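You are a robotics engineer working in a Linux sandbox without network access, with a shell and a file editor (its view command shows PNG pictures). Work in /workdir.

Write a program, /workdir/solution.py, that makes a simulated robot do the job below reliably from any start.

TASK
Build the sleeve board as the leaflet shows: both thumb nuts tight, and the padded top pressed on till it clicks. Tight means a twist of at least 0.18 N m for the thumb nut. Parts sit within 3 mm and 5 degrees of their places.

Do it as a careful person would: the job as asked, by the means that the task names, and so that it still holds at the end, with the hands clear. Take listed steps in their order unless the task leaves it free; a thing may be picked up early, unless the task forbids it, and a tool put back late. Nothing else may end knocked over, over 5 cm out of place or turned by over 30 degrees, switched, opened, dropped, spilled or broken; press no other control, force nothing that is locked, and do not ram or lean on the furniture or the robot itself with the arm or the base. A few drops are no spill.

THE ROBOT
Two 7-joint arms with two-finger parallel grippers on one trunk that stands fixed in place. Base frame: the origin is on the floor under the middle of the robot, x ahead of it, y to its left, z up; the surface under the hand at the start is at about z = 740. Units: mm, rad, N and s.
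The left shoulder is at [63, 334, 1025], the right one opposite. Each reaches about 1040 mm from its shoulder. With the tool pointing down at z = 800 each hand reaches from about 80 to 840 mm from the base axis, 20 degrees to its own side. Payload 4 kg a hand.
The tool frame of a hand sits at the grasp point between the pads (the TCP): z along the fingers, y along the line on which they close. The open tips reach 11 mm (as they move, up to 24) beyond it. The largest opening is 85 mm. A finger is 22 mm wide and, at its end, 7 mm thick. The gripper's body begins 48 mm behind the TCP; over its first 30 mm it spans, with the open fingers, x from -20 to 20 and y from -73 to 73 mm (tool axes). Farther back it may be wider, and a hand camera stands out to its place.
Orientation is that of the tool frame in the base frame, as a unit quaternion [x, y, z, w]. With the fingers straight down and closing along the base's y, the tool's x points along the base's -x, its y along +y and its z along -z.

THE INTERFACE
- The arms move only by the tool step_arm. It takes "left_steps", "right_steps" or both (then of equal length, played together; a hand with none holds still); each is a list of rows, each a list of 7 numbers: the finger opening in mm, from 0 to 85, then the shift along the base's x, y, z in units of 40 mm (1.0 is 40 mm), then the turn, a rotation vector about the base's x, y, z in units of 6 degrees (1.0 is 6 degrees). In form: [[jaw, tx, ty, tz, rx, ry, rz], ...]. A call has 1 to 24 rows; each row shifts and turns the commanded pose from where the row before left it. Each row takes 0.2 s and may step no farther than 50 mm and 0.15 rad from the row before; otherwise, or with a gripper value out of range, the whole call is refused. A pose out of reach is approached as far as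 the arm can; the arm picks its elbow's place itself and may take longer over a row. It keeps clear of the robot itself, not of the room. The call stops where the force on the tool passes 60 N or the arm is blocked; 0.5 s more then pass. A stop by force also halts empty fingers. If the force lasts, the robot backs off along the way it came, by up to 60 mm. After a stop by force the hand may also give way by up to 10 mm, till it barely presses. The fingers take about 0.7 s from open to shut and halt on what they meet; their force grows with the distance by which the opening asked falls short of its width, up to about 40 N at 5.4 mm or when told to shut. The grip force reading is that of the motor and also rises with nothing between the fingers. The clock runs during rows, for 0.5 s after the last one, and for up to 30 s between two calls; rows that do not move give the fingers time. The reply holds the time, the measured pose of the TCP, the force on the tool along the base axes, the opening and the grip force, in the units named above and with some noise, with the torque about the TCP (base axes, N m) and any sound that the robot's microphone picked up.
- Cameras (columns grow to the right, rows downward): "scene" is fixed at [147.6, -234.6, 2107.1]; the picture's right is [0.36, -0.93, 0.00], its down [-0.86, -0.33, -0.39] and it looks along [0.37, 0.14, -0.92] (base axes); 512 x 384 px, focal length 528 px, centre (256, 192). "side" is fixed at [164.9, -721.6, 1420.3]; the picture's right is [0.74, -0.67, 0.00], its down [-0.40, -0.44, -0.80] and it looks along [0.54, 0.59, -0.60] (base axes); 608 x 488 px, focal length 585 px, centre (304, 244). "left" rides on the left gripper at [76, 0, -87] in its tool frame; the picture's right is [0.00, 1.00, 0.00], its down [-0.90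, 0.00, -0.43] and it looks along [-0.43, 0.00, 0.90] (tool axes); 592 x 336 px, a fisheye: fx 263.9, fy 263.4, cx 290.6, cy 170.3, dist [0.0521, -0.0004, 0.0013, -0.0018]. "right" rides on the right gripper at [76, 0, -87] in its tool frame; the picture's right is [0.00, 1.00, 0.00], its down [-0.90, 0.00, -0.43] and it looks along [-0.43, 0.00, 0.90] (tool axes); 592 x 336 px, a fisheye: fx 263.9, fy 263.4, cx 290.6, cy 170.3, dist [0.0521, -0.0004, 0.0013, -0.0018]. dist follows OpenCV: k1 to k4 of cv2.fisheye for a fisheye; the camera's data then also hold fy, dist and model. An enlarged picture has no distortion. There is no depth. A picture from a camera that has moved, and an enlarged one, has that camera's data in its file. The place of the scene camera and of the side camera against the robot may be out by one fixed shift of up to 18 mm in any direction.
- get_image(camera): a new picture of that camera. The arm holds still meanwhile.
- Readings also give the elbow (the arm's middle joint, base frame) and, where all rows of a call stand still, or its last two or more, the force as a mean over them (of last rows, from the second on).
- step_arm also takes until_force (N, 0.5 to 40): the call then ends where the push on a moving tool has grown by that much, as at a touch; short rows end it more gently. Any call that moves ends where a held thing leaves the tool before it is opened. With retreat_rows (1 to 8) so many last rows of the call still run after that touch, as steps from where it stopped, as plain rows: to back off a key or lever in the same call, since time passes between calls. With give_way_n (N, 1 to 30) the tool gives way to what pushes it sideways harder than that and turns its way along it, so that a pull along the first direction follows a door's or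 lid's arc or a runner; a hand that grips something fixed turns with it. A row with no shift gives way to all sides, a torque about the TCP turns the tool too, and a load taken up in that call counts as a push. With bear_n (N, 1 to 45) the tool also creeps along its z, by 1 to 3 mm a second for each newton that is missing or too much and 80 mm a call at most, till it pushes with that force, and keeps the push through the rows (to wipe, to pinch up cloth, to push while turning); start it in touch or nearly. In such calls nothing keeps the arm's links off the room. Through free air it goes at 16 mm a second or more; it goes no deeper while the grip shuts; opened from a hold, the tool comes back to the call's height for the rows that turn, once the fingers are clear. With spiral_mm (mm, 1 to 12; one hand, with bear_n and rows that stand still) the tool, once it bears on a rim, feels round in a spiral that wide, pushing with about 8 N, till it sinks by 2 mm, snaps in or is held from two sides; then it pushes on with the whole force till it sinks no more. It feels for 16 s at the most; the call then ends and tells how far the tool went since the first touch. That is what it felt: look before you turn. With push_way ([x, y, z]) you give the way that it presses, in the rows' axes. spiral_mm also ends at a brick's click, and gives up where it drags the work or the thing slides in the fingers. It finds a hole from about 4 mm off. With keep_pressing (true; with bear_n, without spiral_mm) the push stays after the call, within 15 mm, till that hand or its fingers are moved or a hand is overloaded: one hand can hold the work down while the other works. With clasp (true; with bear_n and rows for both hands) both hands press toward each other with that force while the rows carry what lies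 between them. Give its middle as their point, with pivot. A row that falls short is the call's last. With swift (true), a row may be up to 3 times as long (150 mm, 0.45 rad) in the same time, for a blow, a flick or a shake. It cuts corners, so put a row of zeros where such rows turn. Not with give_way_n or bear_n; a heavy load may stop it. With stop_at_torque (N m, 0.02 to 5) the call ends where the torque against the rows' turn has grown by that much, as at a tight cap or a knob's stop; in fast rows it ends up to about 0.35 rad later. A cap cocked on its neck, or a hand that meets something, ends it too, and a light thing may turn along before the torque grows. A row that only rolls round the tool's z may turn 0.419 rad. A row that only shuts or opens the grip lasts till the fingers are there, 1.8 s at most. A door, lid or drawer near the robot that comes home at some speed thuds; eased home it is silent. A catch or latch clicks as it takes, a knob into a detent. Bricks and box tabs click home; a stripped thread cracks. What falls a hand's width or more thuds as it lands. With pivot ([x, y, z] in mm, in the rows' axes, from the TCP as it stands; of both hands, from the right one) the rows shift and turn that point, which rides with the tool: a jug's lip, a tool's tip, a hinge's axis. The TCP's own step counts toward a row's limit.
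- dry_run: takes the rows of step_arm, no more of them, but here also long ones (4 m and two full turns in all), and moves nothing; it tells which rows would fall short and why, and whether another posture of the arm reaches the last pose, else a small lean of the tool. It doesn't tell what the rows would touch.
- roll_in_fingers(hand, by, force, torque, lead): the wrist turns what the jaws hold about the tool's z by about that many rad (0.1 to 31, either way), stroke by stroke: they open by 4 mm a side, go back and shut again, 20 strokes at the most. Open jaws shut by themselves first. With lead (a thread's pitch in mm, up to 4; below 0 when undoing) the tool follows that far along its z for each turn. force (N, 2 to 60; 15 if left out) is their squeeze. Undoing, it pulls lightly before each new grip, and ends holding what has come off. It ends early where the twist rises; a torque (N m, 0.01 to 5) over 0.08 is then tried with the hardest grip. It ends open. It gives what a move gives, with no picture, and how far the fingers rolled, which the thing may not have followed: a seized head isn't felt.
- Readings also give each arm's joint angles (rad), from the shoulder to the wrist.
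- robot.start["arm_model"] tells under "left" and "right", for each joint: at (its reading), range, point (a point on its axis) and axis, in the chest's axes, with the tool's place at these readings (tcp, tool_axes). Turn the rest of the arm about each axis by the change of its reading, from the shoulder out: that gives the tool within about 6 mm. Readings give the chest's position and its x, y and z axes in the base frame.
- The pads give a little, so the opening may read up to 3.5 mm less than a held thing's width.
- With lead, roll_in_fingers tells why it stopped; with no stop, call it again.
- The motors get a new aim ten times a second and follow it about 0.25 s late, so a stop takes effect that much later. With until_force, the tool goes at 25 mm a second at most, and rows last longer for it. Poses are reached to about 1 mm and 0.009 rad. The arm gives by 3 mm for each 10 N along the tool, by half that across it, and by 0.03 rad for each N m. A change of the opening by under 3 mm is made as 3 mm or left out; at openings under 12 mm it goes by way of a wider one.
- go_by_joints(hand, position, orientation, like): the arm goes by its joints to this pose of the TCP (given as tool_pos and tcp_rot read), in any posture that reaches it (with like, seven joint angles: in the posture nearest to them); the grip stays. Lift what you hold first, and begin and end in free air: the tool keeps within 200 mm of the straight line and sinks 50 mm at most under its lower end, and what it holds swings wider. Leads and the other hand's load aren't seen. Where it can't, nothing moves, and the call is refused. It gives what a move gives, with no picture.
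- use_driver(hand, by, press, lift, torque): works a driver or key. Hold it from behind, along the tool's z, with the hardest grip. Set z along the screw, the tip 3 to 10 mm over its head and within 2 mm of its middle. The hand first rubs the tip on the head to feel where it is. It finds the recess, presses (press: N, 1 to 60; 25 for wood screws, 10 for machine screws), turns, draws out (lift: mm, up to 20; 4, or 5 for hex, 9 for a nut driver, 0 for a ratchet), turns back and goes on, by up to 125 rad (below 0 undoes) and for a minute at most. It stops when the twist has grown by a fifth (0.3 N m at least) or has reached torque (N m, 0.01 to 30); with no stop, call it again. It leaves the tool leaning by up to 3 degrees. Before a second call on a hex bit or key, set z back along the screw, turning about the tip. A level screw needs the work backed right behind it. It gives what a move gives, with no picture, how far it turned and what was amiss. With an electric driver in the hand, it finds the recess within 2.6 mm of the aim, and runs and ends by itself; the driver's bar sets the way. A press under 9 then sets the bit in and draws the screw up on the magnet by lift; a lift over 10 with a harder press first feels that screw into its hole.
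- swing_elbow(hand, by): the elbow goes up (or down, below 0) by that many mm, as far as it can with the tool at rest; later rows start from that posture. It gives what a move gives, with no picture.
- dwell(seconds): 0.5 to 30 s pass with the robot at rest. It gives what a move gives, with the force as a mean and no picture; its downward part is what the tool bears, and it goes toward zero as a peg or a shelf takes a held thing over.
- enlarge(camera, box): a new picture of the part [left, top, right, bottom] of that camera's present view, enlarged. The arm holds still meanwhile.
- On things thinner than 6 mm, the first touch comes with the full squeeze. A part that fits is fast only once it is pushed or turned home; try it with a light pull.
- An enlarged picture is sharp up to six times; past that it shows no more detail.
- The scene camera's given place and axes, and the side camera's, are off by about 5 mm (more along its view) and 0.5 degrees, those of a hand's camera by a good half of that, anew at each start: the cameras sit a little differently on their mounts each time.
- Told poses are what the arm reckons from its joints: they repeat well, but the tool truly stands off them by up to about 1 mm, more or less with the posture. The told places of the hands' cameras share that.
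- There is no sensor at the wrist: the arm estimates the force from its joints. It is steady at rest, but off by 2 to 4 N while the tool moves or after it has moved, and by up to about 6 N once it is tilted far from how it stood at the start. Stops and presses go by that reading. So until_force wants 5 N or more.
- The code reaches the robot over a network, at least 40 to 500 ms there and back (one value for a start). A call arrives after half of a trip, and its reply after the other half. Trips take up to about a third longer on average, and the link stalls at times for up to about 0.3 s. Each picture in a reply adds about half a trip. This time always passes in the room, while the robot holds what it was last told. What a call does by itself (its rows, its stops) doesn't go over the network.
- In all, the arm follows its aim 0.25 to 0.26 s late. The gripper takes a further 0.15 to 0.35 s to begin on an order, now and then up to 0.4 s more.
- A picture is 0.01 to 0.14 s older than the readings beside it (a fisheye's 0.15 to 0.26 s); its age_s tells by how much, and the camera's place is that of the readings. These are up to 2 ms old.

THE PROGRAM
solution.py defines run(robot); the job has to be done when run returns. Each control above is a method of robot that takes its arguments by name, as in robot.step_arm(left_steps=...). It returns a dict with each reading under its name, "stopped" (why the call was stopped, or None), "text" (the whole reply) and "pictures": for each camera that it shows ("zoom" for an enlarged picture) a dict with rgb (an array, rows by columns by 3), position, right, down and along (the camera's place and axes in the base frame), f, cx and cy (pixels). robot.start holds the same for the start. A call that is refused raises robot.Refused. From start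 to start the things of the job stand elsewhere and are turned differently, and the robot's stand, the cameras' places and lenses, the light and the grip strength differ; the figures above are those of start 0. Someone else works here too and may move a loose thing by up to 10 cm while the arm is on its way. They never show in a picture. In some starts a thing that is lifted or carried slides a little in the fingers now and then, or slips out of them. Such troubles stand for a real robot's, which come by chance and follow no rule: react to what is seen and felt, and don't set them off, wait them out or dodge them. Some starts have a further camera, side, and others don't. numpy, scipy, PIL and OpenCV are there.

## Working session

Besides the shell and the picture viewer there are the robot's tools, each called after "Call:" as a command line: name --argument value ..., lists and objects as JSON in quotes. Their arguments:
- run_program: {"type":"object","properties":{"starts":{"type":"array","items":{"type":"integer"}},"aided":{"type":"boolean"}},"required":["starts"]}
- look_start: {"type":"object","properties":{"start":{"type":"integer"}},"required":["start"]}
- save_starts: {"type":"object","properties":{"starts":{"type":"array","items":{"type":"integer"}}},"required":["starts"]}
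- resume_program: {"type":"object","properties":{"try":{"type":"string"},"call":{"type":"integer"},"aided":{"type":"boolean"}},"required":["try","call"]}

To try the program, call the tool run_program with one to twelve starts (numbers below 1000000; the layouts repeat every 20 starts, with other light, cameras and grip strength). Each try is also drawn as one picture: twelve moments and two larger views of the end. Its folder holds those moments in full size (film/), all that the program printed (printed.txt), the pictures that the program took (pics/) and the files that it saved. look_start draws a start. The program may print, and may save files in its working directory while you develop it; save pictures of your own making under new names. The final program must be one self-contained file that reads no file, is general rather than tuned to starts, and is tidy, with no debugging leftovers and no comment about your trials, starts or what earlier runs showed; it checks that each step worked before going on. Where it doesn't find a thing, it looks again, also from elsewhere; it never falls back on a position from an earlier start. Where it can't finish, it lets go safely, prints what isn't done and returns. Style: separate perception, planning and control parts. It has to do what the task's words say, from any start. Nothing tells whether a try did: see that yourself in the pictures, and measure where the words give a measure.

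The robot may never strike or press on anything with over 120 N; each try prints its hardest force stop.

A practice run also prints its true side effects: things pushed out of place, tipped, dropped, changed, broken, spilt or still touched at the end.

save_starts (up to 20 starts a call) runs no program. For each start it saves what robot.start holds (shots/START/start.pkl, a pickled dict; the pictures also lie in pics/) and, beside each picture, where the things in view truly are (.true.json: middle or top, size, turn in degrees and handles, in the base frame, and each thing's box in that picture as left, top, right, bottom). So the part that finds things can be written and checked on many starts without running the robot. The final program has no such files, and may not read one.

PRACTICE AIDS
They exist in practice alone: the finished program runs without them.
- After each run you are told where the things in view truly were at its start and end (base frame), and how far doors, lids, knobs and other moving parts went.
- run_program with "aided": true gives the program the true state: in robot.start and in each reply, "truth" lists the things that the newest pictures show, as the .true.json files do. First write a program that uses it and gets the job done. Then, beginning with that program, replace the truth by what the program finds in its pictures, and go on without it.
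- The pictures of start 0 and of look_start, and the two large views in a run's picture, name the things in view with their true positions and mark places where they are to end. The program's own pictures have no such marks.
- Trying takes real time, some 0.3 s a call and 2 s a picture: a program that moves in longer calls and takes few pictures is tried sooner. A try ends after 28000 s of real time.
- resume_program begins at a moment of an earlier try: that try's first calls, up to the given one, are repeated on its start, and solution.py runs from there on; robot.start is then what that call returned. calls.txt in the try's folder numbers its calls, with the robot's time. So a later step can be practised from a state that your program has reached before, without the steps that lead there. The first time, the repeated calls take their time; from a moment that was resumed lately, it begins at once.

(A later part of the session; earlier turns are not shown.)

```bash
cd /workdir && cat src/d_plan.py src/e_hand.py
```

```text
# ======================================================================================
# Planning
# ======================================================================================

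# A hand's pose is that of its grasp point, with z up the hand and y along the closing line.
# The hand's camera then sits on the side of -x and looks down towards +x.
TOOL_IN_HAND = np.diag([-1.0, 1.0, -1.0])
WRIST_HEIGHT = 309.5
REACH = 728.0
MOST_LEAN = 0.38
STIFFNESS = 2.5                                                     # N for each mm of push, at the most
DRAG_RADIUS = 130.0                                                 # of the base's friction on the table
REST_PLACE = np.array([350.0, 560.0, 1000.0])                       # of the left hand; the right mirrors it
WAIT_PLACE = np.array([540.0, 430.0, 960.0])                        # the same, with something in the fingers
SPARE_PLACE = np.array([430.0, 330.0, TABLE_Z])                     # round here the left hand can lie flat
REST_JOINTS = np.array([-0.67, 0.2, 0.0, 1.85, 0.0, 1.1, 0.0])      # elbow up, no joint near its end


def fingertip_depth(opening):
    """How far the fingertips reach below the grasp point."""
    return np.interp(opening, [0, 24, 36, 60, 80, 85], [24.2, 23.9, 23.0, 19.1, 12.8, 11.0])


def gripper_boxes(opening):
    """The (low, high) corners of boxes that hold the gripper, in the hand's frame."""
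    pad = opening / 2
    side = [([-12, pad - 0.3, -fingertip_depth(opening) - 0.5], [12, pad + 9, 18]),
            ([-16, pad + 3, 8], [16, 75, 48]), ([-21, 0.5 * pad, 26], [21, 75, 48])]
    boxes = [(np.array(low, float), np.array(high, float)) for low, high in side]
    boxes += [(low * [1, -1, 1], high * [1, -1, 1]) for low, high in boxes]
    return boxes + [(np.array([-22.0, -75, 52]), np.array([22.0, 75, 130]))]


def hand_pose(at, yaw, lean=0.0):
    """A positive lean tips the wrist towards the hand's x."""
    return Pose(at, turn(yaw * UP) @ turn([0, lean, 0]))


def hand_yaw(pose):
    return np.arctan2(-pose.axes[0, 1], pose.axes[1, 1])


def squared(held):
    """A part's pose in the hand after the shutting pads have centred it and lined it up."""
    return Pose(held.at * [1, 0, 1], turn([0, np.arctan2(held.axes[0, 2], held.axes[2, 2]), 0]))


class Reach:
    """What one arm can reach, and which way its hand is best turned."""

    def __init__(self, shoulder):
        self.shoulder = np.array(shoulder, float)

    def heading(self, point):
        return np.arctan2(point[1] - self.shoulder[1], point[0] - self.shoulder[0])

    def easy_yaw(self, point):
        """The yaw that leaves the last joint in the middle of its range."""
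        return self.heading(point) - np.pi

    def excess(self, pose):
        """By how much the pose lies out of reach; below zero within it."""
        return np.linalg.norm(pose.point(WRIST_HEIGHT * UP) - self.shoulder) - REACH

    def nearest(self, pose):
        """The pose, drawn level towards the shoulder till it is in reach."""
        offset = pose.point(WRIST_HEIGHT * UP) - self.shoulder
        over = np.hypot(*offset[:2]) - np.sqrt(max(REACH ** 2 - offset[2] ** 2, 0))
        return pose.shifted(-max(over, 0) * direction(self.heading(self.shoulder + offset)))

    def ceiling(self, pose):
        """The greatest height to which the pose can rise straight up."""
        offset = pose.point(WRIST_HEIGHT * UP) - self.shoulder
        return pose.at[2] - offset[2] + np.sqrt(max(REACH ** 2 - offset[:2] @ offset[:2], 0))

    def way_up(self, pose, z):
        """Poses that lead from this one to the height z, straight up for as long as the arm can."""
        straight = pose.at_height(max(min(z, self.ceiling(pose)), pose.at[2]))
        return [straight, self.nearest(straight.at_height(z))] if straight.at[2] < z else [straight]

    def survey_pose(self, point, z=1050.0, ahead=40.0):
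        """A pose from which the hand's camera has the table round this point in view."""
        yaw = self.easy_yaw(point) + np.copysign(np.pi / 2, self.shoulder[1])
        return self.nearest(hand_pose(np.r_[point[:2], z] - ahead * direction(yaw), yaw))

    def grip(self, centre, yaw, tips_z, width, wanted_lean=0.0):
        """The hand's pose round `centre`, with the nearest lean that leaves it room to lift."""
        sense = np.sign(np.cos(yaw - self.easy_yaw(centre)))
        for lean in np.arange(wanted_lean, sense * MOST_LEAN, sense * np.radians(1.0)):
            axis = hand_pose(centre, yaw, lean).axes[:, 2]
            z = tips_z + fingertip_depth(width) * np.cos(lean) + 11 * abs(np.sin(lean))
            pose = hand_pose(centre + axis * (z - centre[2]) / axis[2], yaw, lean)
            if self.ceiling(pose) > z + 45:
                return pose
        return None

    def carrying_yaw(self, top, held):
        """A yaw at which the hand can hold a round part upright with its top at this point."""
        yaws = self.easy_yaw(top) + np.radians([0, 90, -90, 150, -150])
        return min(yaws, key=lambda yaw: max(self.excess(Pose.level(top, yaw) @ held.inverse()), 0))


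def obstacles(base, arm_is_on, loose):
    """Points on the work so far and on the (shape, pose) parts that lie loose, and straight below them."""
    tops = [base.point(np.insert(BASE.outline, 2, 0.0, axis=1))]
    tops += [base.along(x, z) + ring(shape.radius, 0, 16)[0]
             for x in BOLTS_ON_BASE for shape, z in ((POST, POST_Z), (NUT if arm_is_on else BOLT, BOLT_Z))]
    tops += [seat_on(base, ARM).point(np.insert(ARM.outline, 2, 0.0, axis=1))] * arm_is_on
    tops += [pose.point(ring(shape.radius, 0, 16)[0]) for shape, pose in loose]
    columns = np.vstack([np.vstack(tops) - depth * UP for depth in np.arange(0, BOLT_Z - TABLE_Z, 15.0)])
    return columns[columns[:, 2] > TABLE_Z]


def clashes(pose, opening, points):
    """How many of the points lie within the gripper, its wrist or its camera at this pose."""
    boxes = gripper_boxes(opening) + [([-40, -40, 85], [40, 40, 250]), ([-96, -20, 68], [-22, 20, 130])]
    local = pose.local(points)
    return sum(((local - first) * (local - second) < 0).all(1).sum() for first, second in boxes)


def plan_round_grips(reach, shape, part, in_the_way):
    """The grips on a small part that keep best clear of these points, the easiest first."""
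    toppled, easy = isinstance(shape, Toppled), reach.easy_yaw(part.at)
    if toppled or part.tilt > 0.1:
        line = part.yaw if toppled else np.arctan2(part.axes[1, 2], part.axes[0, 2])
        yaws = sorted((line, line + np.pi), key=lambda yaw: abs(wrap(yaw - easy)))
    else:
        yaws = easy + np.pi / 8 * np.array([0, 4, -4, 2, -2, 6, -6, 1, -1, 3, -3, 5, -5, 7, -7])
    grips = []
    for lean, yaw in itertools.product((0.0, -0.3, 0.3), yaws):
        if toppled:
            towards_camera = -np.sign(np.cos(yaw - part.yaw))       # this end will be its top
            centre = part.point([0.2 * shape.length * towards_camera, 0, 0])
            tips_z = centre[2] - 13.0
        else:
            centre = part.point(-min(shape.height / 2, 6.0) * UP)
            tips_z = centre[2] - {POST: 24.0, WASHER: 6.0, NUT: 5.7}[shape]
        grip = reach.grip(centre, yaw, tips_z, 2 * shape.radius, lean)
        if grip is not None and abs(wrap(yaw - easy)) < 3.0 and not (toppled and squared(grip.inverse() @ part).axes[0, 2] < -0.1):
            grips.append((grip, clashes(grip, 2 * shape.radius + 15.0, in_the_way)))
    fewest = min((count for _, count in grips), default=0)
    return [grip for grip, count in sorted(grips, key=lambda entry: entry[1]) if count <= 4 * fewest]


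def plan_standing_up(reach, shape, room):
    """The pose at which a toppled part is let go to settle upright, on the freest spot. None if there is none."""
    spots = level_grid(SPARE_PLACE, (50, 70), 10.0).reshape(-1, 3)
    spot = spots[room(spots).argmax()]
    slant = 0.4 * np.arctan2(2 * shape.radius, shape.length)
    height = shape.length / 2 * np.cos(slant) + shape.radius * np.sin(slant)
    return hand_pose(spot + height * UP, reach.easy_yaw(spot) + 1.0, np.pi / 2 - slant) if room(spot) > 35.0 else None


def is_workable(base, left, right, margin=0.0):
    """Whether the left hand reaches both bolts and the right one can lay boards on this base."""
    over_bolts = [Pose(base.along(x, CLEAR_Z + 62)) for x in BOLTS_ON_BASE]
    over_middle = Pose(base.along(BOLTS_ON_BASE[0], CLEAR_Z + 32))
    return (max(left.excess(pose) for pose in over_bolts) < -2 - margin
            and right.excess(over_middle) < -25 - margin
            and abs(wrap(base.yaw - right.heading(base.at))) > 0.33 + 0.008 * margin)


def trail(base, bolt_x, shift, twist, steps=8):
    """The poses of the base as it is drawn by one bolt and trails behind that like a cart.

    The fingers' friction on the bolt adds `twist`, in rad for each mm.
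    """
    lever = bolt_x + DRAG_RADIUS ** 2 / bolt_x
    poses = [base]
    for _ in range(steps):
        yaw = poses[-1].yaw + (poses[-1].axes[:, 1] @ shift / lever + twist * np.linalg.norm(shift)) / steps
        poses.append(Pose.level(poses[-1].along(bolt_x, BASE_Z) + shift / steps - bolt_x * direction(yaw), yaw))
    return poses[1:]


def plan_base_move(base, room, left, right):
    """The shortest pull that makes the base workable and touches nothing: a bolt and the base's poses."""
    outline = np.c_[BASE.outline[::2], np.zeros(len(BASE.outline[::2]))]
    needed = np.minimum(room(base.point(outline)) - 3, 20)
    shifts = level_grid([-80, 0, 0], (160, 160), 10.0).reshape(-1, 3)
    for shift, k, twist in itertools.product(sorted(shifts, key=np.linalg.norm), (0, 1), (0, -0.002, 0.002)):
        poses = trail(base, BOLTS_ON_BASE[k], shift, twist)
        if is_workable(poses[-1], left, right, margin=10.0) and all(
                (room(pose.point(outline)) >= needed).all() for pose in poses):
            return k, poses
    return None


def seat_on(base, shape):
    """Where the arm or the padded top belongs on this base."""
    return base.shifted((BOLTS_ON_BASE[0] - BOLT_HOLES[0]) * base.axes[:, 0]).at_height(SEATED_Z[shape])


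def base_under(board):
    return Pose.level(board.along(BOLT_HOLES[0] - BOLTS_ON_BASE[0], BASE_Z), board.yaw)


def base_with_bolt_at(base, k, point):
    """The base with its bolt k brought to this point and the other one moved as little as can be."""
    bolts = [base.along(x, BASE_Z) for x in BOLTS_ON_BASE]
    bolts[k] = np.r_[point[:2], BASE_Z]
    turned = pose_through(bolts, BOLTS_ON_BASE, BASE_Z)
    return turned.shifted(bolts[k] - turned.along(BOLTS_ON_BASE[k], BASE_Z))


def entry_height(shape):
    """The height of a part's top face as it begins to go on."""
    return TOP_Z + PEG_LENGTH if shape is TOP else BOLT_Z + shape.height


def resting_height(shape):
    """The height to which a part's top face sinks by its own weight."""
    return SEATED_Z[shape] + {NUT: 6.0, TOP: 2.5}.get(shape, 0.0)


def lies_over(part, seat):
    return np.linalg.norm((part.at - seat.at)[:2]) < 7.0 and abs(wrap(part.yaw - seat.yaw)) < 0.06


def has_entered(shape, part):
    """Whether a part is far enough on, at both of its ends, to find its seat when let go."""
    stations, depth = {POST: ((-8, 8), 30.0), WASHER: ((-5, 5), 2.0), NUT: ((-5, 5), 4.0),
                       ARM: (BOLT_HOLES, 5.0), TOP: (PEG_HOLES, 5.0)}[shape]
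    return part.point(np.outer(stations, [1, 0, 0]))[:, 2].max() < entry_height(shape) - depth


# ======================================================================================
# Control
# ======================================================================================

SNUG_TWIST = 0.08       # N m; a nut that takes this has reached its washer
FULL_TWIST = 0.45       # as the wrist reads it; the nut keeps a good deal less
PROOF_TWIST = 0.3


class Trouble(Exception):
    """A step went wrong in a way that another attempt may mend."""


class Hand:
    """One arm with its gripper and camera."""

    def __init__(self, robot, side):
        self.robot, self.side = robot, side
        self.reading = robot.start
        self.reach = Reach(self._shoulder())
        self.aim = self.pose
        self.jaw = min(self.width, 85.0)
        self.parked = False
        self.load, self.held = None, None       # the shape in the fingers, and its pose in the hand
        self.source = None                      # the hand's pose where it took the load
        self.lost_at = None                     # where the last load slipped out
        self.sounds = ""
        first = robot.start["pictures"][side]
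        self.lens = {key: value for key, value in first.items() if key != "rgb"}
        self.picture_size = first["rgb"].shape[1::-1]
        self.camera_in_hand = self.pose.inverse() @ View(first).told
        self.mount = None
        self.table_colour = None

    def _shoulder(self):
        start = self.robot.start
        joints = np.array(start["arm_model"][self.side]["point"], float)
        chest = Pose(start["chest position"], np.transpose(start["chest axes"]))
        return chest.point([joints[0, 0], joints[0, 1], joints[1, 2]])

    # ----- readings

    @property
    def pose(self):
        axes = Rotation.from_quat(self.reading[self.side + "_tcp_rot"]).as_matrix()
        return Pose(self.reading[self.side + "_tool_pos"], axes @ TOOL_IN_HAND)

    @property
    def width(self):
        return self.reading[self.side + "_width"]

    @property
    def push(self):
        """The force with which the hand bears down."""
        return self.reading[self.side + "_ft_force"][2]

    @property
    def part(self):
        """The pose of what the hand holds."""
        return self.pose @ self.held

    @property
    def clear_z(self):
        """The height at which the hand and its load pass over everything."""
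        below = 0.0 if self.load is None else self.load.height + PEG_LENGTH * (self.load is TOP) - self.held.at[2]
        return CLEAR_Z + max(below, fingertip_depth(0))

    def _wound_yaw(self):
        """The hand's yaw, counted so that it tells how far the last joint is wound."""
        model = self.robot.start["arm_model"][self.side]
        sense = -np.sign(np.dot(model["axis"][6], model["tool_axes"][2]))
        rough = self.reach.easy_yaw(self.pose.at) + sense * self.reading[self.side + "_joint angles"][6]
        return rough + wrap(hand_yaw(self.aim) - rough)

    # ----- motion

    def _rows(self, goals, speed):
        """Rows from the aim through the goals, turning the way that the wrist allows."""
        rows, wound = [], self._wound_yaw()
        for goal in goals:
            easy, start = self.reach.easy_yaw(goal.at), self.aim
            spin = easy + wrap(hand_yaw(goal) - easy) - wound
            if abs(wrap(spin)) < 0.2:
                spin = wrap(spin)
            wound += spin
            rest = turn_between(start.axes, turn(-spin * UP) @ goal.axes)
            count = max(np.linalg.norm(goal.at - start.at) / speed, (abs(spin) + np.linalg.norm(rest)) / 0.14)
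            count = max(int(np.ceil(count)), 1)
            shares = np.ones(count) if count < 3 else np.r_[0.5, np.ones(count - 1), 0.5]
            for share in np.cumsum(shares) / count:
                aim = Pose(start.at + share * (goal.at - start.at),
                           turn(share * spin * UP) @ turn(share * rest) @ start.axes)
                rows.append(self._row(aim.at - self.aim.at, turn_between(self.aim.axes, aim.axes)))
                self.aim = aim
        return rows

    def _row(self, shift=np.zeros(3), rotation=np.zeros(3)):
        return [float(v) for v in (self.jaw, *(shift / 40.0), *(np.degrees(rotation) / 6.0))]

    def _take(self, reply):
        """Notes a reply, and raises Trouble if the load has left the fingers."""
        self.reading, self.parked = reply, False
        self.sounds += str(reply.get("heard", ""))
        if reply["stopped"]:
            self.aim = self.pose
        if self.load is not None and (self.width < 18 or "left the tool" in str(reply["stopped"])):
            lost, self.load, self.lost_at = self.load, None, self.pose.at
            raise Trouble(f"the {lost.name} slipped out of the fingers")
        return reply["stopped"]

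    def play(self, rows, **options):
        """Runs the rows. Returns why they were stopped, or None."""
        for first in range(0, len(rows), 24):
            reply = self.robot.step_arm(**{self.side + "_steps": rows[first:first + 24]}, **options)
            if reply["stopped"]:
                break
        return self._take(reply)

    def move(self, *goals, speed=35.0, settle=False):
        """Goes through the goals in free air; `speed` is in mm a row."""
        for way in (goals, goals[-1:]):
            stopped = self.play(self._rows(way, speed) + [self._row()] * (2 if settle else 0))
            if stopped:
                raise Trouble(f"the {self.side} hand was stopped: {stopped}")
            if np.linalg.norm(self.pose.at - self.aim.at) < 4.0:
                return
            self.aim = self.pose
        raise Trouble(f"the {self.side} hand fell short")

    def rise(self, z):
        if self.aim.at[2] < z - 2.0:
            self.move(*self.reach.way_up(self.aim, z), speed=25.0)

    def travel(self, goal, jaw=None):
        """Goes to a goal that lies in free air, over everything on the way, and comes to rest."""
        self.rise(self.clear_z)
        if jaw is not None:
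            self.jaw = jaw
        above = self.reach.way_up(goal, self.clear_z)[::-1] if goal.at[2] < self.clear_z else []
        self.move(*above, goal, settle=True)

    def hover(self, point, jaw, spin=0.0):
        """Goes over a point, as near as it can."""
        yaw = self.reach.easy_yaw(point) + spin
        self.travel(self.reach.nearest(hand_pose(np.r_[point[:2], self.clear_z], yaw)), jaw)

    def park(self):
        """Goes out of the way, and unwinds the arm there if it is in an awkward posture."""
        if self.parked:
            return
        at = (WAIT_PLACE if self.load else REST_PLACE) * [1, np.sign(self.reach.shoulder[1]), 1]
        rest = hand_pose(at, self.reach.easy_yaw(at))
        self.rise(self.clear_z)
        self.play(self._rows([rest], 40.0))
        joints = np.array(self.reading[self.side + "_joint angles"])
        if not self.load and (np.abs(joints - REST_JOINTS) > [1.0, 0.25, 1.0, 0.3, 0.4, 0.3, 0.6]).any():
            quaternion = Rotation.from_matrix(rest.axes @ TOOL_IN_HAND).as_quat()
            with suppress(self.robot.Refused):
                self._take(self.robot.go_by_joints(hand=self.side, position=at.tolist(),
                                                   orientation=quaternion.tolist(), like=REST_JOINTS.tolist()))
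        self.aim = self.pose
        if np.linalg.norm(self.pose.at - at) > 60.0:
            raise Trouble(f"the {self.side} hand does not get out of the way")
        self.parked = True

    def close_in(self, goal):
        """Comes down on the goal in stages, each of which mends the error that the last one left."""
        self.move(goal.shifted(7.0 * UP), settle=True)
        for height in (3.0, 0.0):
            self.aim = self.pose
            self.move(goal.shifted(height * UP), settle=True)

    def feel(self, *goals, force=7.0, speed=5.0):
        """Goes through the goals till something pushes back with `force`. Tells whether it did."""
        return bool(self.play(self._rows(goals, speed), until_force=force))

    def wiggle(self):
        """Circles a little under a light push, so that a load that has caught on a rim slips in."""
        shares = np.linspace(0, 1, 18)[1:]
        self.feel(*(self.aim.shifted(2.0 * (share < 1) * direction(4 * np.pi * share) - 4.0 * share ** 0.5 * UP)
                    for share in shares), force=14.0)
        self.aim = self.pose

    def descend(self, goal, slack=3.0):
        """Lowers the hand to the goal, or till it touches something within `slack` above that."""
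        self.aim = self.pose
        way = self.reach.way_up(goal, self.aim.at[2])[::-1]
        self.move(way[0])
        if self.feel(*way[1:], goal) and self.pose.at[2] > goal.at[2] + slack:
            raise Trouble(f"the {self.side} hand met something on its way down")

    def bear_down(self, force):
        """Builds up this push on what the hand touches, and eases off. Returns the height reached."""
        start = self.aim
        for _ in range(8):
            if self.push > force - 2.5 or self.pose.at[2] < start.at[2] - 35.0:
                break
            if self.play(self._rows([self.aim.shifted((self.push - force) / STIFFNESS * UP)], 3.0)):
                break
        lowest = self.pose.at[2]
        self.move(start.shifted(3.0 * UP), speed=10.0)
        return lowest

    def roll(self, angle, squeeze, torque):
        """Screws what lies between the fingers in or out. Tells whether the torque was reached."""
        stopped = self._take(self.robot.roll_in_fingers(
            hand=self.side, by=angle, force=squeeze, torque=torque, lead=float(np.copysign(PITCH, angle))))
        self.aim, self.jaw = self.pose, self.width
        if self.width < 10:
            raise Trouble("nothing lies between the fingers")
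        return "twist" in str(stopped)

    # ----- the gripper

    def set_jaw(self, opening):
        self.jaw = opening
        self.play([self._row()])

    def grip(self, shape, pose, width):
        """Shuts the fingers on the part at this pose, and checks by their width that they have it."""
        opening = self.jaw
        self.set_jaw(0.0)
        if not width - 4.0 < self.width < width + 2.5:
            self.set_jaw(opening)
            raise Trouble(f"the fingers did not shut on the {shape.name}")
        self.load, self.held = shape, squared(self.pose.inverse() @ pose)
        self.source, self.lost_at = self.pose, None

    def release(self):
        self.load = None
        self.set_jaw(min(self.width + 15.0, 85.0))

    def put_back(self):
        """Sets the load down where it came from."""
        if self.load is not None:
            self.travel(self.reach.way_up(self.source, self.clear_z)[-1])
            self.descend(self.source.shifted(-3.0 * UP), slack=np.inf)
            self.release()

    # ----- pictures

    def _view(self, picture):
        blockers = [(self.pose, *box) for box in gripper_boxes(self.width)]
        return View(picture, self.mount, self.table_colour, blockers)

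    def overview(self):
        view = self._view(self.robot.get_image(camera=self.side)["pictures"][self.side])
        view.hues(view.camera.point(UP))
        self.table_colour = view.table_colour
        return view

    def close_up(self, points, margin):
        """An enlarged picture that holds these points, with `margin` mm round them."""
        camera = self.pose @ self.camera_in_hand
        whole = View(dict(self.lens, rgb=np.zeros((1, 1, 3)), position=camera.at, right=camera.axes[:, 0],
                          down=camera.axes[:, 1], along=camera.axes[:, 2]), self.mount)
        points = np.atleast_2d(points)
        pixels = np.clip(whole.project(points), 0, self.picture_size)
        pad = margin * np.array([[whole.scale(point)] for point in points])
        low, high = (pixels - pad).min(0), (pixels + pad).max(0)
        middle, half = (low + high) / 2, np.maximum((high - low) / 2, 45)
        box = np.clip([middle - half, middle + half], 0, self.picture_size).ravel()
        reply = self.robot.enlarge(camera=self.side, box=[int(v) for v in box])
        return self._view(reply["pictures"]["zoom"])

    def calibrate(self, marks, z):
        """Finds how the camera sits by looking at the (shape, top) marks from five places."""
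        tops = np.array([top for _, top in marks])
        middle, quarter = tops.mean(0), np.copysign(np.pi / 2, self.reach.shoulder[1])
        sightings = []
        for spin, aside, rise in ((quarter, 0, 40), (0, 100, 110), (0, -100, 60), (0, 0, 0), (-quarter, 0, 0)):
            pose = hand_pose(np.r_[middle[:2], z + rise], self.reach.easy_yaw(middle) + spin)
            self.travel(self.reach.nearest(pose.shifted(aside * pose.axes[:, 1])), jaw=85.0)
            view = self.close_up(tops, 28.0)
            for number, (shape, top) in enumerate(marks):
                found, quality = measure_upright(view, shape, top, 13.0, 3.0)
                if quality > GOOD_FIT:
                    sightings.append((view.told, number, view.camera.local(found.at)))
        counts = np.bincount([number for _, number, _ in sightings], minlength=len(marks))
        if np.sum(counts >= 4) < 2:
            raise Trouble(f"the {self.side} camera lost sight of its marks")
        mount, places, misses = solve_mount(sightings, tops[:, 2])
        if np.median(misses) > 0.6:
            raise Trouble(f"the {self.side} camera's views of its marks disagree")
        self.mount = mount
        return [(shape, Pose(place)) for (shape, _), place, count in zip(marks, places, counts) if count]
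```

```bash
cd /workdir && head -c 29000 src/f_job.py
```

```text
class Job:
    """The steps of the leaflet. The left hand sets the small parts and the right one the boards."""

    ATTEMPTS = 12           # for each step
    NUDGES = ((0, 0), (0, 0), (1, 0), (-1, 0), (0, 1), (0, -1))     # ways to shift what is tried anew
    STATIONS = ((640, 350), (560, 60), (380, 420), (360, 40), (560, -200))    # from which the table is searched
    GRIP_X = 13.0           # the boards balance here

    def __init__(self, robot):
        self.robot = robot
        self.left, self.right = Hand(robot, "left"), Hand(robot, "right")
        self.base = None        # its pose, with x towards the outer bolt
        self.arm_is_on = False
        self.loose = []         # the (shape, pose) of the small parts last seen lying loose
        self.failures = 0       # of the present step
        self.offers = 0         # how often its part has been lowered on to its place
        self.misgrips = 0       # how many grips on it have failed in a row

    def steps(self):
        bolts = list(enumerate(("middle", "outer")))
        return ([("finding the small parts", self.survey), ("finding the base", self.prepare_base)]
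                + [(f"the post on the {name} bolt", partial(self.fit_round, POST, k)) for k, name in bolts]
                + [("setting up the right camera", self.calibrate_right), ("the arm", partial(self.fit_board, ARM)),
                   ("pushing the arm down", self.push_arm_down)]
                + [(f"the washer on the {name} bolt", partial(self.fit_round, WASHER, k)) for k, name in bolts]
                + [step for k, name in bolts for step in (
                    (f"the nut on the {name} bolt", partial(self.fit_round, NUT, k)),
                    (f"tightening the nut on the {name} bolt", partial(self.tighten, k)))]
                + [("the padded top", partial(self.fit_board, TOP)), ("pressing the top home", self.press_top_home)])

    def build(self):
        """Does the steps in their order. Returns the names of those that are not done."""
        steps = self.steps()
        for number, (name, step) in enumerate(steps):
            self.failures = self.offers = self.misgrips = 0
            while not self.attempt(name, step):
                self.failures += 1
                if self.failures == self.ATTEMPTS:
                    return [name for name, _ in steps[number:]]
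        return []

    def attempt(self, name, step):
        try:
            step()
            return True
        except (Trouble, self.robot.Refused) as trouble:
            print(f"{name}: {trouble}")
            for hand in (self.left, self.right):
                hand.aim = hand.pose
            return False

    def leave(self):
        for hand in (self.left, self.right):
            for name, action in (("emptying", hand.put_back), ("clearing", hand.park)):
                any(self.attempt(f"{name} the {hand.side} hand", action) for _ in range(3))

    def use(self, hand):
        """The hand, with the other one out of its way."""
        (self.right if hand is self.left else self.left).park()
        return hand

    def nudge(self, count):
        return np.array(self.NUDGES[count % len(self.NUDGES)], float)

    def bolt(self, k):
        return self.base.along(BOLTS_ON_BASE[k], BOLT_Z)

    def scene(self):
        self.left.park()
        self.right.park()
        return View(self.robot.get_image(camera="scene")["pictures"]["scene"])

    # ----- finding things

    def survey(self):
        hand = self.use(self.left)
        hand.park()
        for station in ([640, 350], [600, 150], [600, 520]):
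            self.look_for_small_parts(hand, station)
            if len(self.loose) >= 4:
                marks = [(shape, pose.at_height(LYING_Z[shape]).at) for shape, pose in self.loose]
                self.loose = hand.calibrate(marks, CLEAR_Z + 25)
                return
        raise Trouble("too few of them are in sight")

    def calibrate_right(self):
        if self.failures:
            self.find_base(self.use(self.left))
        marks = [(shape, self.base.along(x, z)) for shape, z in ((BOLT, BOLT_Z), (POST, POST_Z)) for x in BOLTS_ON_BASE]
        self.use(self.right).calibrate(marks, CLEAR_Z + 35)

    def look_for_small_parts(self, hand, station):
        """Notes the upright parts that lie loose round this place. Returns the picture."""
        middle = np.r_[station[:2], TRAY_Z]
        hand.travel(hand.reach.survey_pose(middle, 1080.0), jaw=85.0)
        if hand.table_colour is None:
            hand.overview()
        view = hand.close_up(level_grid(middle, SURVEY_HALF, 50.0).reshape(-1, 3), 10.0)
        found = spot_small_parts(view, middle, seat_on(self.base, ARM) if self.arm_is_on else None)
        self.loose = ([part for part in found if self.base is None or not shows_on_bolt(view, self.base, part[1])]
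                      + [part for part in self.loose if (np.abs(part[1].at - middle)[:2] > SURVEY_HALF).any()])
        return view

    def look_down_on(self, hand, place):
        hand.travel(hand.reach.survey_pose(place, ahead=0.0 if hand.load else 40.0), None if hand.load else 85.0)

    def picture_board(self, hand, guess):
        """A picture from above of the board near `guess`, and of what may stand on it."""
        if np.linalg.norm((guess.at - hand.pose.point([40, 0, 0]))[:2]) > 70:
            self.look_down_on(hand, guess.at)
        return hand.close_up([guess.along(x, z) for x in (-185, 185) for z in (BASE_Z, ARM_Z)], 45.0)

    def spot_boards(self, hand, shape, z):
        """Yields rough poses of a board: where the scene camera has it, then from a look round."""
        guess, score = spot_board(self.scene(), shape, z, self.base)
        for place in [guess.at] * (score > 0.3) + [np.array([600.0, y, z]) for y in (0.0, -330.0, 330.0)]:
            self.look_down_on(hand, place)
            guess, score = spot_board(hand.overview(), shape, z, self.base)
            if score > 0.3:
                yield guess

    def find_base(self, hand):
        """Finds the base by the arm on it, or by its outline and the side on which the middle bolt stands."""
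        for guess in self.spot_boards(hand, BASE, BASE_Z):
            view = self.picture_board(hand, guess)
            if self.arm_is_on:
                arm, quality = measure_mounted_arm(view, seat_on(self.base, ARM), guess)
                if quality > 0.5:
                    self.base = base_under(arm)
                    return
                continue
            outline, quality = measure_board(view, BASE, guess)
            if quality > GOOD_FIT:
                view = hand.close_up(outline.along(0, BOLT_Z), 45.0)
                base, quality = best_fit((base, measure_upright(view, BOLT, base.along(BOLTS_ON_BASE[0], BOLT_Z), 4.0)[1])
                                         for base in (outline, outline.spun(np.pi)))
                if quality > GOOD_FIT:
                    self.base = base
                    return
        raise Trouble("the base is not in sight")

    def prepare_base(self):
        """Finds the base, and draws it nearer by a bolt if the hands need that."""
        hand = self.use(self.left)
        for _ in range(4):
            self.find_base(hand)
            if is_workable(self.base, self.left.reach, self.right.reach):
                return
            plan = plan_base_move(self.base, free_room(self.scene(), self.base), self.left.reach, self.right.reach)
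            if plan is None:
                raise Trouble("there is no room to draw it within reach")
            self.draw_base(hand, *plan)
        raise Trouble("it does not come within reach")

    def draw_base(self, hand, k, poses):
        hand.hover(self.bolt(k), 30.0)
        tip, quality = measure_upright(hand.close_up(self.bolt(k), 20.0), BOLT, self.bolt(k), 6.0)
        if quality < GOOD_FIT:
            raise Trouble("the base has been moved")
        grip = hand.reach.grip(tip.at - 45.0 * UP, hand.reach.easy_yaw(tip.at), BOLT_Z - 56.0, 2 * BOLT.radius)
        if grip is None:
            raise Trouble("its bolt stands out of reach")
        hand.descend(grip)
        hand.set_jaw(0.0)
        hand.feel(*(pose @ self.base.at_height(BASE_Z).inverse() @ grip for pose in poses), force=20.0)
        hand.set_jaw(30.0)

    # ----- what all parts share

    def measure_load(self, hand, also=(), slide=14.0):
        """Notes how the load now sits in the fingers. Returns the picture, or None if that fails."""
        shape, part = hand.load, hand.part
        if isinstance(shape, Board):
            view = hand.close_up(hand.pose.point([[-88, 0, 0], [67, 0, 0]]), 32.0)
        else:
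            view = hand.close_up([part.at, part.point(-shape.height * UP), *also], shape.radius + 8)
        held, quality = measure_held(view, shape, hand.pose, hand.held, slide)
        if quality < 0.5 or held.tilt > 0.5:
            return None
        hand.held = held
        return view

    def check_load(self, hand, also=()):
        """Measures the load, and puts it back for a new grip if it sits badly."""
        view = self.measure_load(hand, also)
        if view is None:
            hand.put_back()
            raise Trouble("it sat badly in the fingers")
        return view

    def lower(self, hand, seat):
        """Lowers the load towards its seat till it meets something. Tells whether it has gone on."""
        offer = seat.shifted(seat.axes[:, :2] @ self.nudge(self.offers))
        self.offers += 1
        hand.close_in(offer.at_height(entry_height(hand.load) + 2.5) @ hand.held.inverse())
        lowest = offer.shifted(-2.0 * UP) @ hand.held.inverse()
        hand.feel(lowest, speed=3.0)
        for _ in range(2):
            if hand.part.at[2] > resting_height(hand.load) + 3.0:
                hand.wiggle()
                hand.feel(hand.aim.at_height(lowest.at[2]), speed=3.0)
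        return self.is_on(hand)

    def is_on(self, hand):
        slide = 0.0 if hand.load is ARM else 14.0       # a bolt hides the hole that would tell it
        return self.measure_load(hand, slide=slide) is not None and has_entered(hand.load, hand.part)

    def press(self, shape, x, force):
        """Presses on a board with the shut fingertips. Returns how far it then stands above its seat."""
        spot = seat_on(self.base, shape).point([x, 0, 0])
        hand = self.use(min((self.right, self.left), key=lambda h: max(h.reach.excess(Pose(spot + 45 * UP)), 0)))
        goal = hand.reach.grip(spot, hand.reach.easy_yaw(spot), spot[2], 0.0)
        if goal is None:
            raise Trouble(f"the {shape.name} lies out of reach")
        hand.travel(hand.reach.way_up(goal, hand.clear_z + 3.0)[-1], jaw=0.0)
        hand.descend(goal.shifted(-8.0 * UP), slack=np.inf)
        if hand.pose.at[2] < goal.at[2] - 5.0:
            raise Trouble(f"the {shape.name} is not under the fingers")
        if hand.pose.at[2] > goal.at[2] + 4.0:
            hand.wiggle()
        return hand.bear_down(force) - goal.at[2]

    # ----- posts, washers and nuts

    def recall(self, *shapes):
        """Yields, and forgets, the loose parts of these shapes."""
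        for part in [part for part in self.loose if part[0] in shapes]:
            self.loose.remove(part)
            yield part

    def seek_round(self, hand, shape):
        """Yields (shape, pose) guesses at such a part: known ones first, then from a look round."""
        yield from self.recall(shape)
        for station in [hand.lost_at] * (hand.lost_at is not None) + list(self.STATIONS):
            station = station[:2] + 90.0 * self.nudge(self.failures)
            view = self.look_for_small_parts(hand, station)
            yield from self.recall(shape)
            if shape in TOPPLED:
                yield from spot_toppled_parts(view, station, TOPPLED[shape])
        yield from self.recall(*LOOK_ALIKES.get(shape, ()))

    def find_round(self, hand, shape):
        """Finds such a part, upright or toppled, and measures it from near. Returns its shape and pose."""
        for kind, guess in self.seek_round(hand, shape):
            hand.hover(guess.at, 2 * shape.radius + 15, 1.2 * self.nudge(self.failures).sum())
            view = hand.close_up(guess.at, 15.0 + (45.0 if kind is TOPPLED[POST] else kind.radius))
            kind, part, quality = identify(view, kind, guess, measure_from_near)
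            if quality > 0.55 and not shows_on_bolt(view, self.base, part):
                if kind in (shape, TOPPLED.get(shape)):
                    return kind, part
                self.loose.append((kind, part))
        raise Trouble(f"no loose {shape.name} is in sight")

    def fetch_round(self, hand, shape, part):
        grips = plan_round_grips(hand.reach, shape, part, obstacles(self.base, self.arm_is_on, self.loose))
        if not grips:
            raise Trouble(f"the {shape.name} lies out of reach")
        self.misgrips += 1
        hand.descend(grips[(self.misgrips - 1) % len(grips)], slack=7.0)
        view = hand.close_up(part.at, 10.0 + (45.0 if shape is TOPPLED[POST] else shape.radius))
        part, quality = measure(view, shape, part, freedom(x=5, y=5, z=1, yaw=0.1 * isinstance(shape, Toppled)))
        if quality < 0.35:
            self.misgrips -= 1
            raise Trouble(f"the {shape.name} has been moved")
        hand.grip(shape, part, 2 * shape.radius)
        self.misgrips = 0

    def stand_up(self, hand):
        """Sets the toppled part in the fingers upright on a free spot of the table."""
        shape = hand.load
        self.look_down_on(hand, SPARE_PLACE)
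        pose = plan_standing_up(hand.reach, shape, free_room(hand.overview(), self.base))
        if pose is None:
            raise Trouble("there is no room to stand it up")
        goal = pose @ hand.held.inverse()
        hand.travel(goal.shifted(30.0 * UP))
        hand.descend(goal.shifted(-10.0 * UP), slack=np.inf)
        hand.release()
        self.loose.insert(0, (shape.upright, Pose(pose.at).at_height(TABLE_Z + shape.length)))
        hand.park()

    def sight_bolt(self, hand, k):
        """Holds the load beside the bolt and measures both. Returns the load's seat."""
        shape, guess = hand.load, self.bolt(k)
        top = guess + (shape.height + 10.0) * UP
        yaw = hand.reach.carrying_yaw(top, hand.held)
        hand.travel(hand.reach.nearest(Pose.level(top + 25.0 * direction(yaw), yaw) @ hand.held.inverse()))
        tip, quality = measure_upright(self.check_load(hand, [guess]), BOLT, guess, 16.0)
        if quality < 0.7:
            self.find_base(hand)
            raise Trouble("the bolt was not in its place")
        self.base = base_with_bolt_at(self.base, k, tip.at)
        return Pose.level(tip.at, yaw).at_height(SEATED_Z[shape])

    def find_on_bolt(self, hand, shape, k):
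        """Looks from up to three sides for such a part on the bolt. Returns its pose, or None."""
        for spin in (0.0, 1.2, -1.2):
            if spin > 0:
                self.find_base(hand)
            top = self.base.along(BOLTS_ON_BASE[k], SEATED_Z[shape] + 3.0 * (shape is NUT))
            hand.hover(top, 2 * shape.radius + 15, spin)
            part, quality = measure_upright(hand.close_up(top, shape.radius + 12), shape, top, 7.0, 3.0)
            if quality > 0.55:
                return part
        return None

    def fit_round(self, shape, k):
        hand = self.use(self.left)
        if hand.load is None:
            if self.failures and self.find_on_bolt(hand, shape, k):
                return
            self.fetch_round(hand, *self.find_round(hand, shape))
        if isinstance(hand.load, Toppled):
            self.stand_up(hand)
            raise Trouble("it had toppled and was stood up again")
        if not self.lower(hand, self.sight_bolt(hand, k)):
            raise Trouble("it did not go on")
        self.base = base_with_bolt_at(self.base, k, hand.part.at)
        hand.release()
        if not self.find_on_bolt(hand, shape, k):
            raise Trouble("it is not on the bolt")

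    def tighten(self, k):
        """Runs the nut down with a light grip, then turns it home with the hardest."""
        hand = self.use(self.left)
        nut = self.find_on_bolt(hand, NUT, k)
        if nut is None:
            self.fit_round(NUT, k)
            raise Trouble("the nut had come off")
        z = nut.at[2] - NUT.height + 3.0 + fingertip_depth(2 * NUT.radius)
        hand.descend(hand_pose(np.r_[nut.at[:2], z], hand_yaw(hand.aim)))
        snug = any(hand.roll(31.0, 15, SNUG_TWIST) for _ in range(5))
        if snug:
            for _ in range(3):
                hand.roll(0.8, 60, FULL_TWIST)
        tight = snug and hand.roll(0.8, 60, PROOF_TWIST)
        self.base = base_with_bolt_at(self.base, k, hand.pose.at)
        nut = self.find_on_bolt(hand, NUT, k)
        if not tight or nut is None or nut.at[2] > NUT_Z + 2.5:
            raise Trouble("the nut is not tight on its washer")

    # ----- the arm and the padded top

    def find_board(self, hand, shape):
        guesses = self.spot_boards(hand, shape, LYING_Z[shape])
        for guess in itertools.chain([seat_on(self.base, shape)] * bool(self.failures), guesses):
            pose, quality = measure_loose_board(self.picture_board(hand, guess), shape, guess)
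            if quality > 0.5:
                return pose
        raise Trouble(f"the {shape.name} is not in sight")

    def fetch_board(self, hand, shape, part):
        width = shape.width_at(self.GRIP_X + 11.0)
        middle = part.point([self.GRIP_X, 0, -shape.height / 2])
        tips_z = middle[2] - shape.height / 2 - (10.0 if shape is ARM else 4.0)
        grip = hand.reach.grip(middle, part.yaw, max(tips_z, TABLE_Z + 1.0), width)
        if grip is None:
            raise Trouble(f"the {shape.name} lies out of reach")
        hand.travel(hand.reach.way_up(grip, max(hand.clear_z, grip.at[2] + 50.0))[-1], jaw=width + 17.0)
        view = hand.close_up(part.point([[-90, 0, 0], [150, 0, 0]]), 40.0)
        part, quality = refine(view, shape, part, freedom(x=2, y=2, z=1, yaw=0.01, axes=part.axes))
        if quality < 0.45:
            raise Trouble(f"the {shape.name} has been moved")
        hand.descend(grip, slack=12.0)
        hand.grip(shape, part, width)
        hand.rise(hand.clear_z)
        back = max(hand.aim.at[0] - 590.0, 0.0)         # clear of the leaflet before it is swung round
        hand.move(hand.aim.shifted([-back, 0, 0]), settle=True)
        self.check_load(hand)

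    def sight_seat(self, hand):
        """Holds the board beside its place and measures what it goes on. Returns its seat."""
        shape = hand.load
        mark, stations, z = (BOLT, BOLT_HOLES, BOLT_Z) if shape is ARM else (PEG_HOLE, PEG_HOLES, ARM_Z)
        seat = seat_on(self.base, shape)
        aside = -68.0 * np.sign(np.sin(hand.reach.heading(seat.at) - seat.yaw))
        fits = []
        for x in stations:
            pose = seat.shifted(seat.axes @ [x + 20.0, aside, 0]) @ hand.held.inverse()
            hand.travel(hand.reach.nearest(pose.at_height(hand.clear_z + 10.0)))
            fits.append(measure_upright(hand.close_up(seat.along(x, z), 22.0), mark, seat.along(x, z), 12.0))
        places = [pose.at for pose, _ in fits]
        stretch = np.linalg.norm(places[1] - places[0]) - abs(stations[1] - stations[0])
        if min(quality for _, quality in fits) < 0.55 or abs(stretch) > 2.0:
            self.find_base(self.use(self.left))
            raise Trouble(f"the {mark.name}s were not in their places")
        seat = pose_through(places, stations, SEATED_Z[shape])
        self.base = base_under(seat)
        return seat

    def fit_board(self, shape):
        hand = self.use(self.right)
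        if hand.load is None:
            if not self.failures:
                self.find_base(hand)
            part = self.find_board(hand, shape)
            if lies_over(part, seat_on(self.base, shape)) and has_entered(shape, part):
                return
            self.fetch_board(hand, shape, part)
        seat = self.sight_seat(hand)
        hand.travel(seat.at_height(entry_height(shape) + 12.0) @ hand.held.inverse())
        self.check_load(hand)
        if not self.lower(hand, seat):
            raise Trouble("it did not go on")
        hand.release()

    def push_arm_down(self):
        """Presses beyond the bolts, which frees an arm that has jammed aslant, and then between them."""
        self.arm_is_on = True
        if self.failures:
            self.find_base(self.use(self.right))
            self.press(ARM, BOLT_HOLES[0] - 25.0, 14.0)
        self.press(ARM, BOLT_HOLES[1] + 25.0, 20.0)
        if self.press(ARM, np.mean(BOLT_HOLES), 14.0) > 2.2:
            raise Trouble("it sticks on the bolts")

    def press_top_home(self):
        for force in (32.0, 52.0):
            gaps = [self.press(TOP, x, force) for x in PEG_HOLES]
            if "snap" in self.left.sounds + self.right.sounds and max(gaps) < 3.0:
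                return
        raise Trouble("it did not click")


def run(robot):
    job = Job(robot)
    undone = job.build()
    job.leave()
    print("Not done: " + "; ".join(undone) + "." if undone else "The sleeve board is built.")
```

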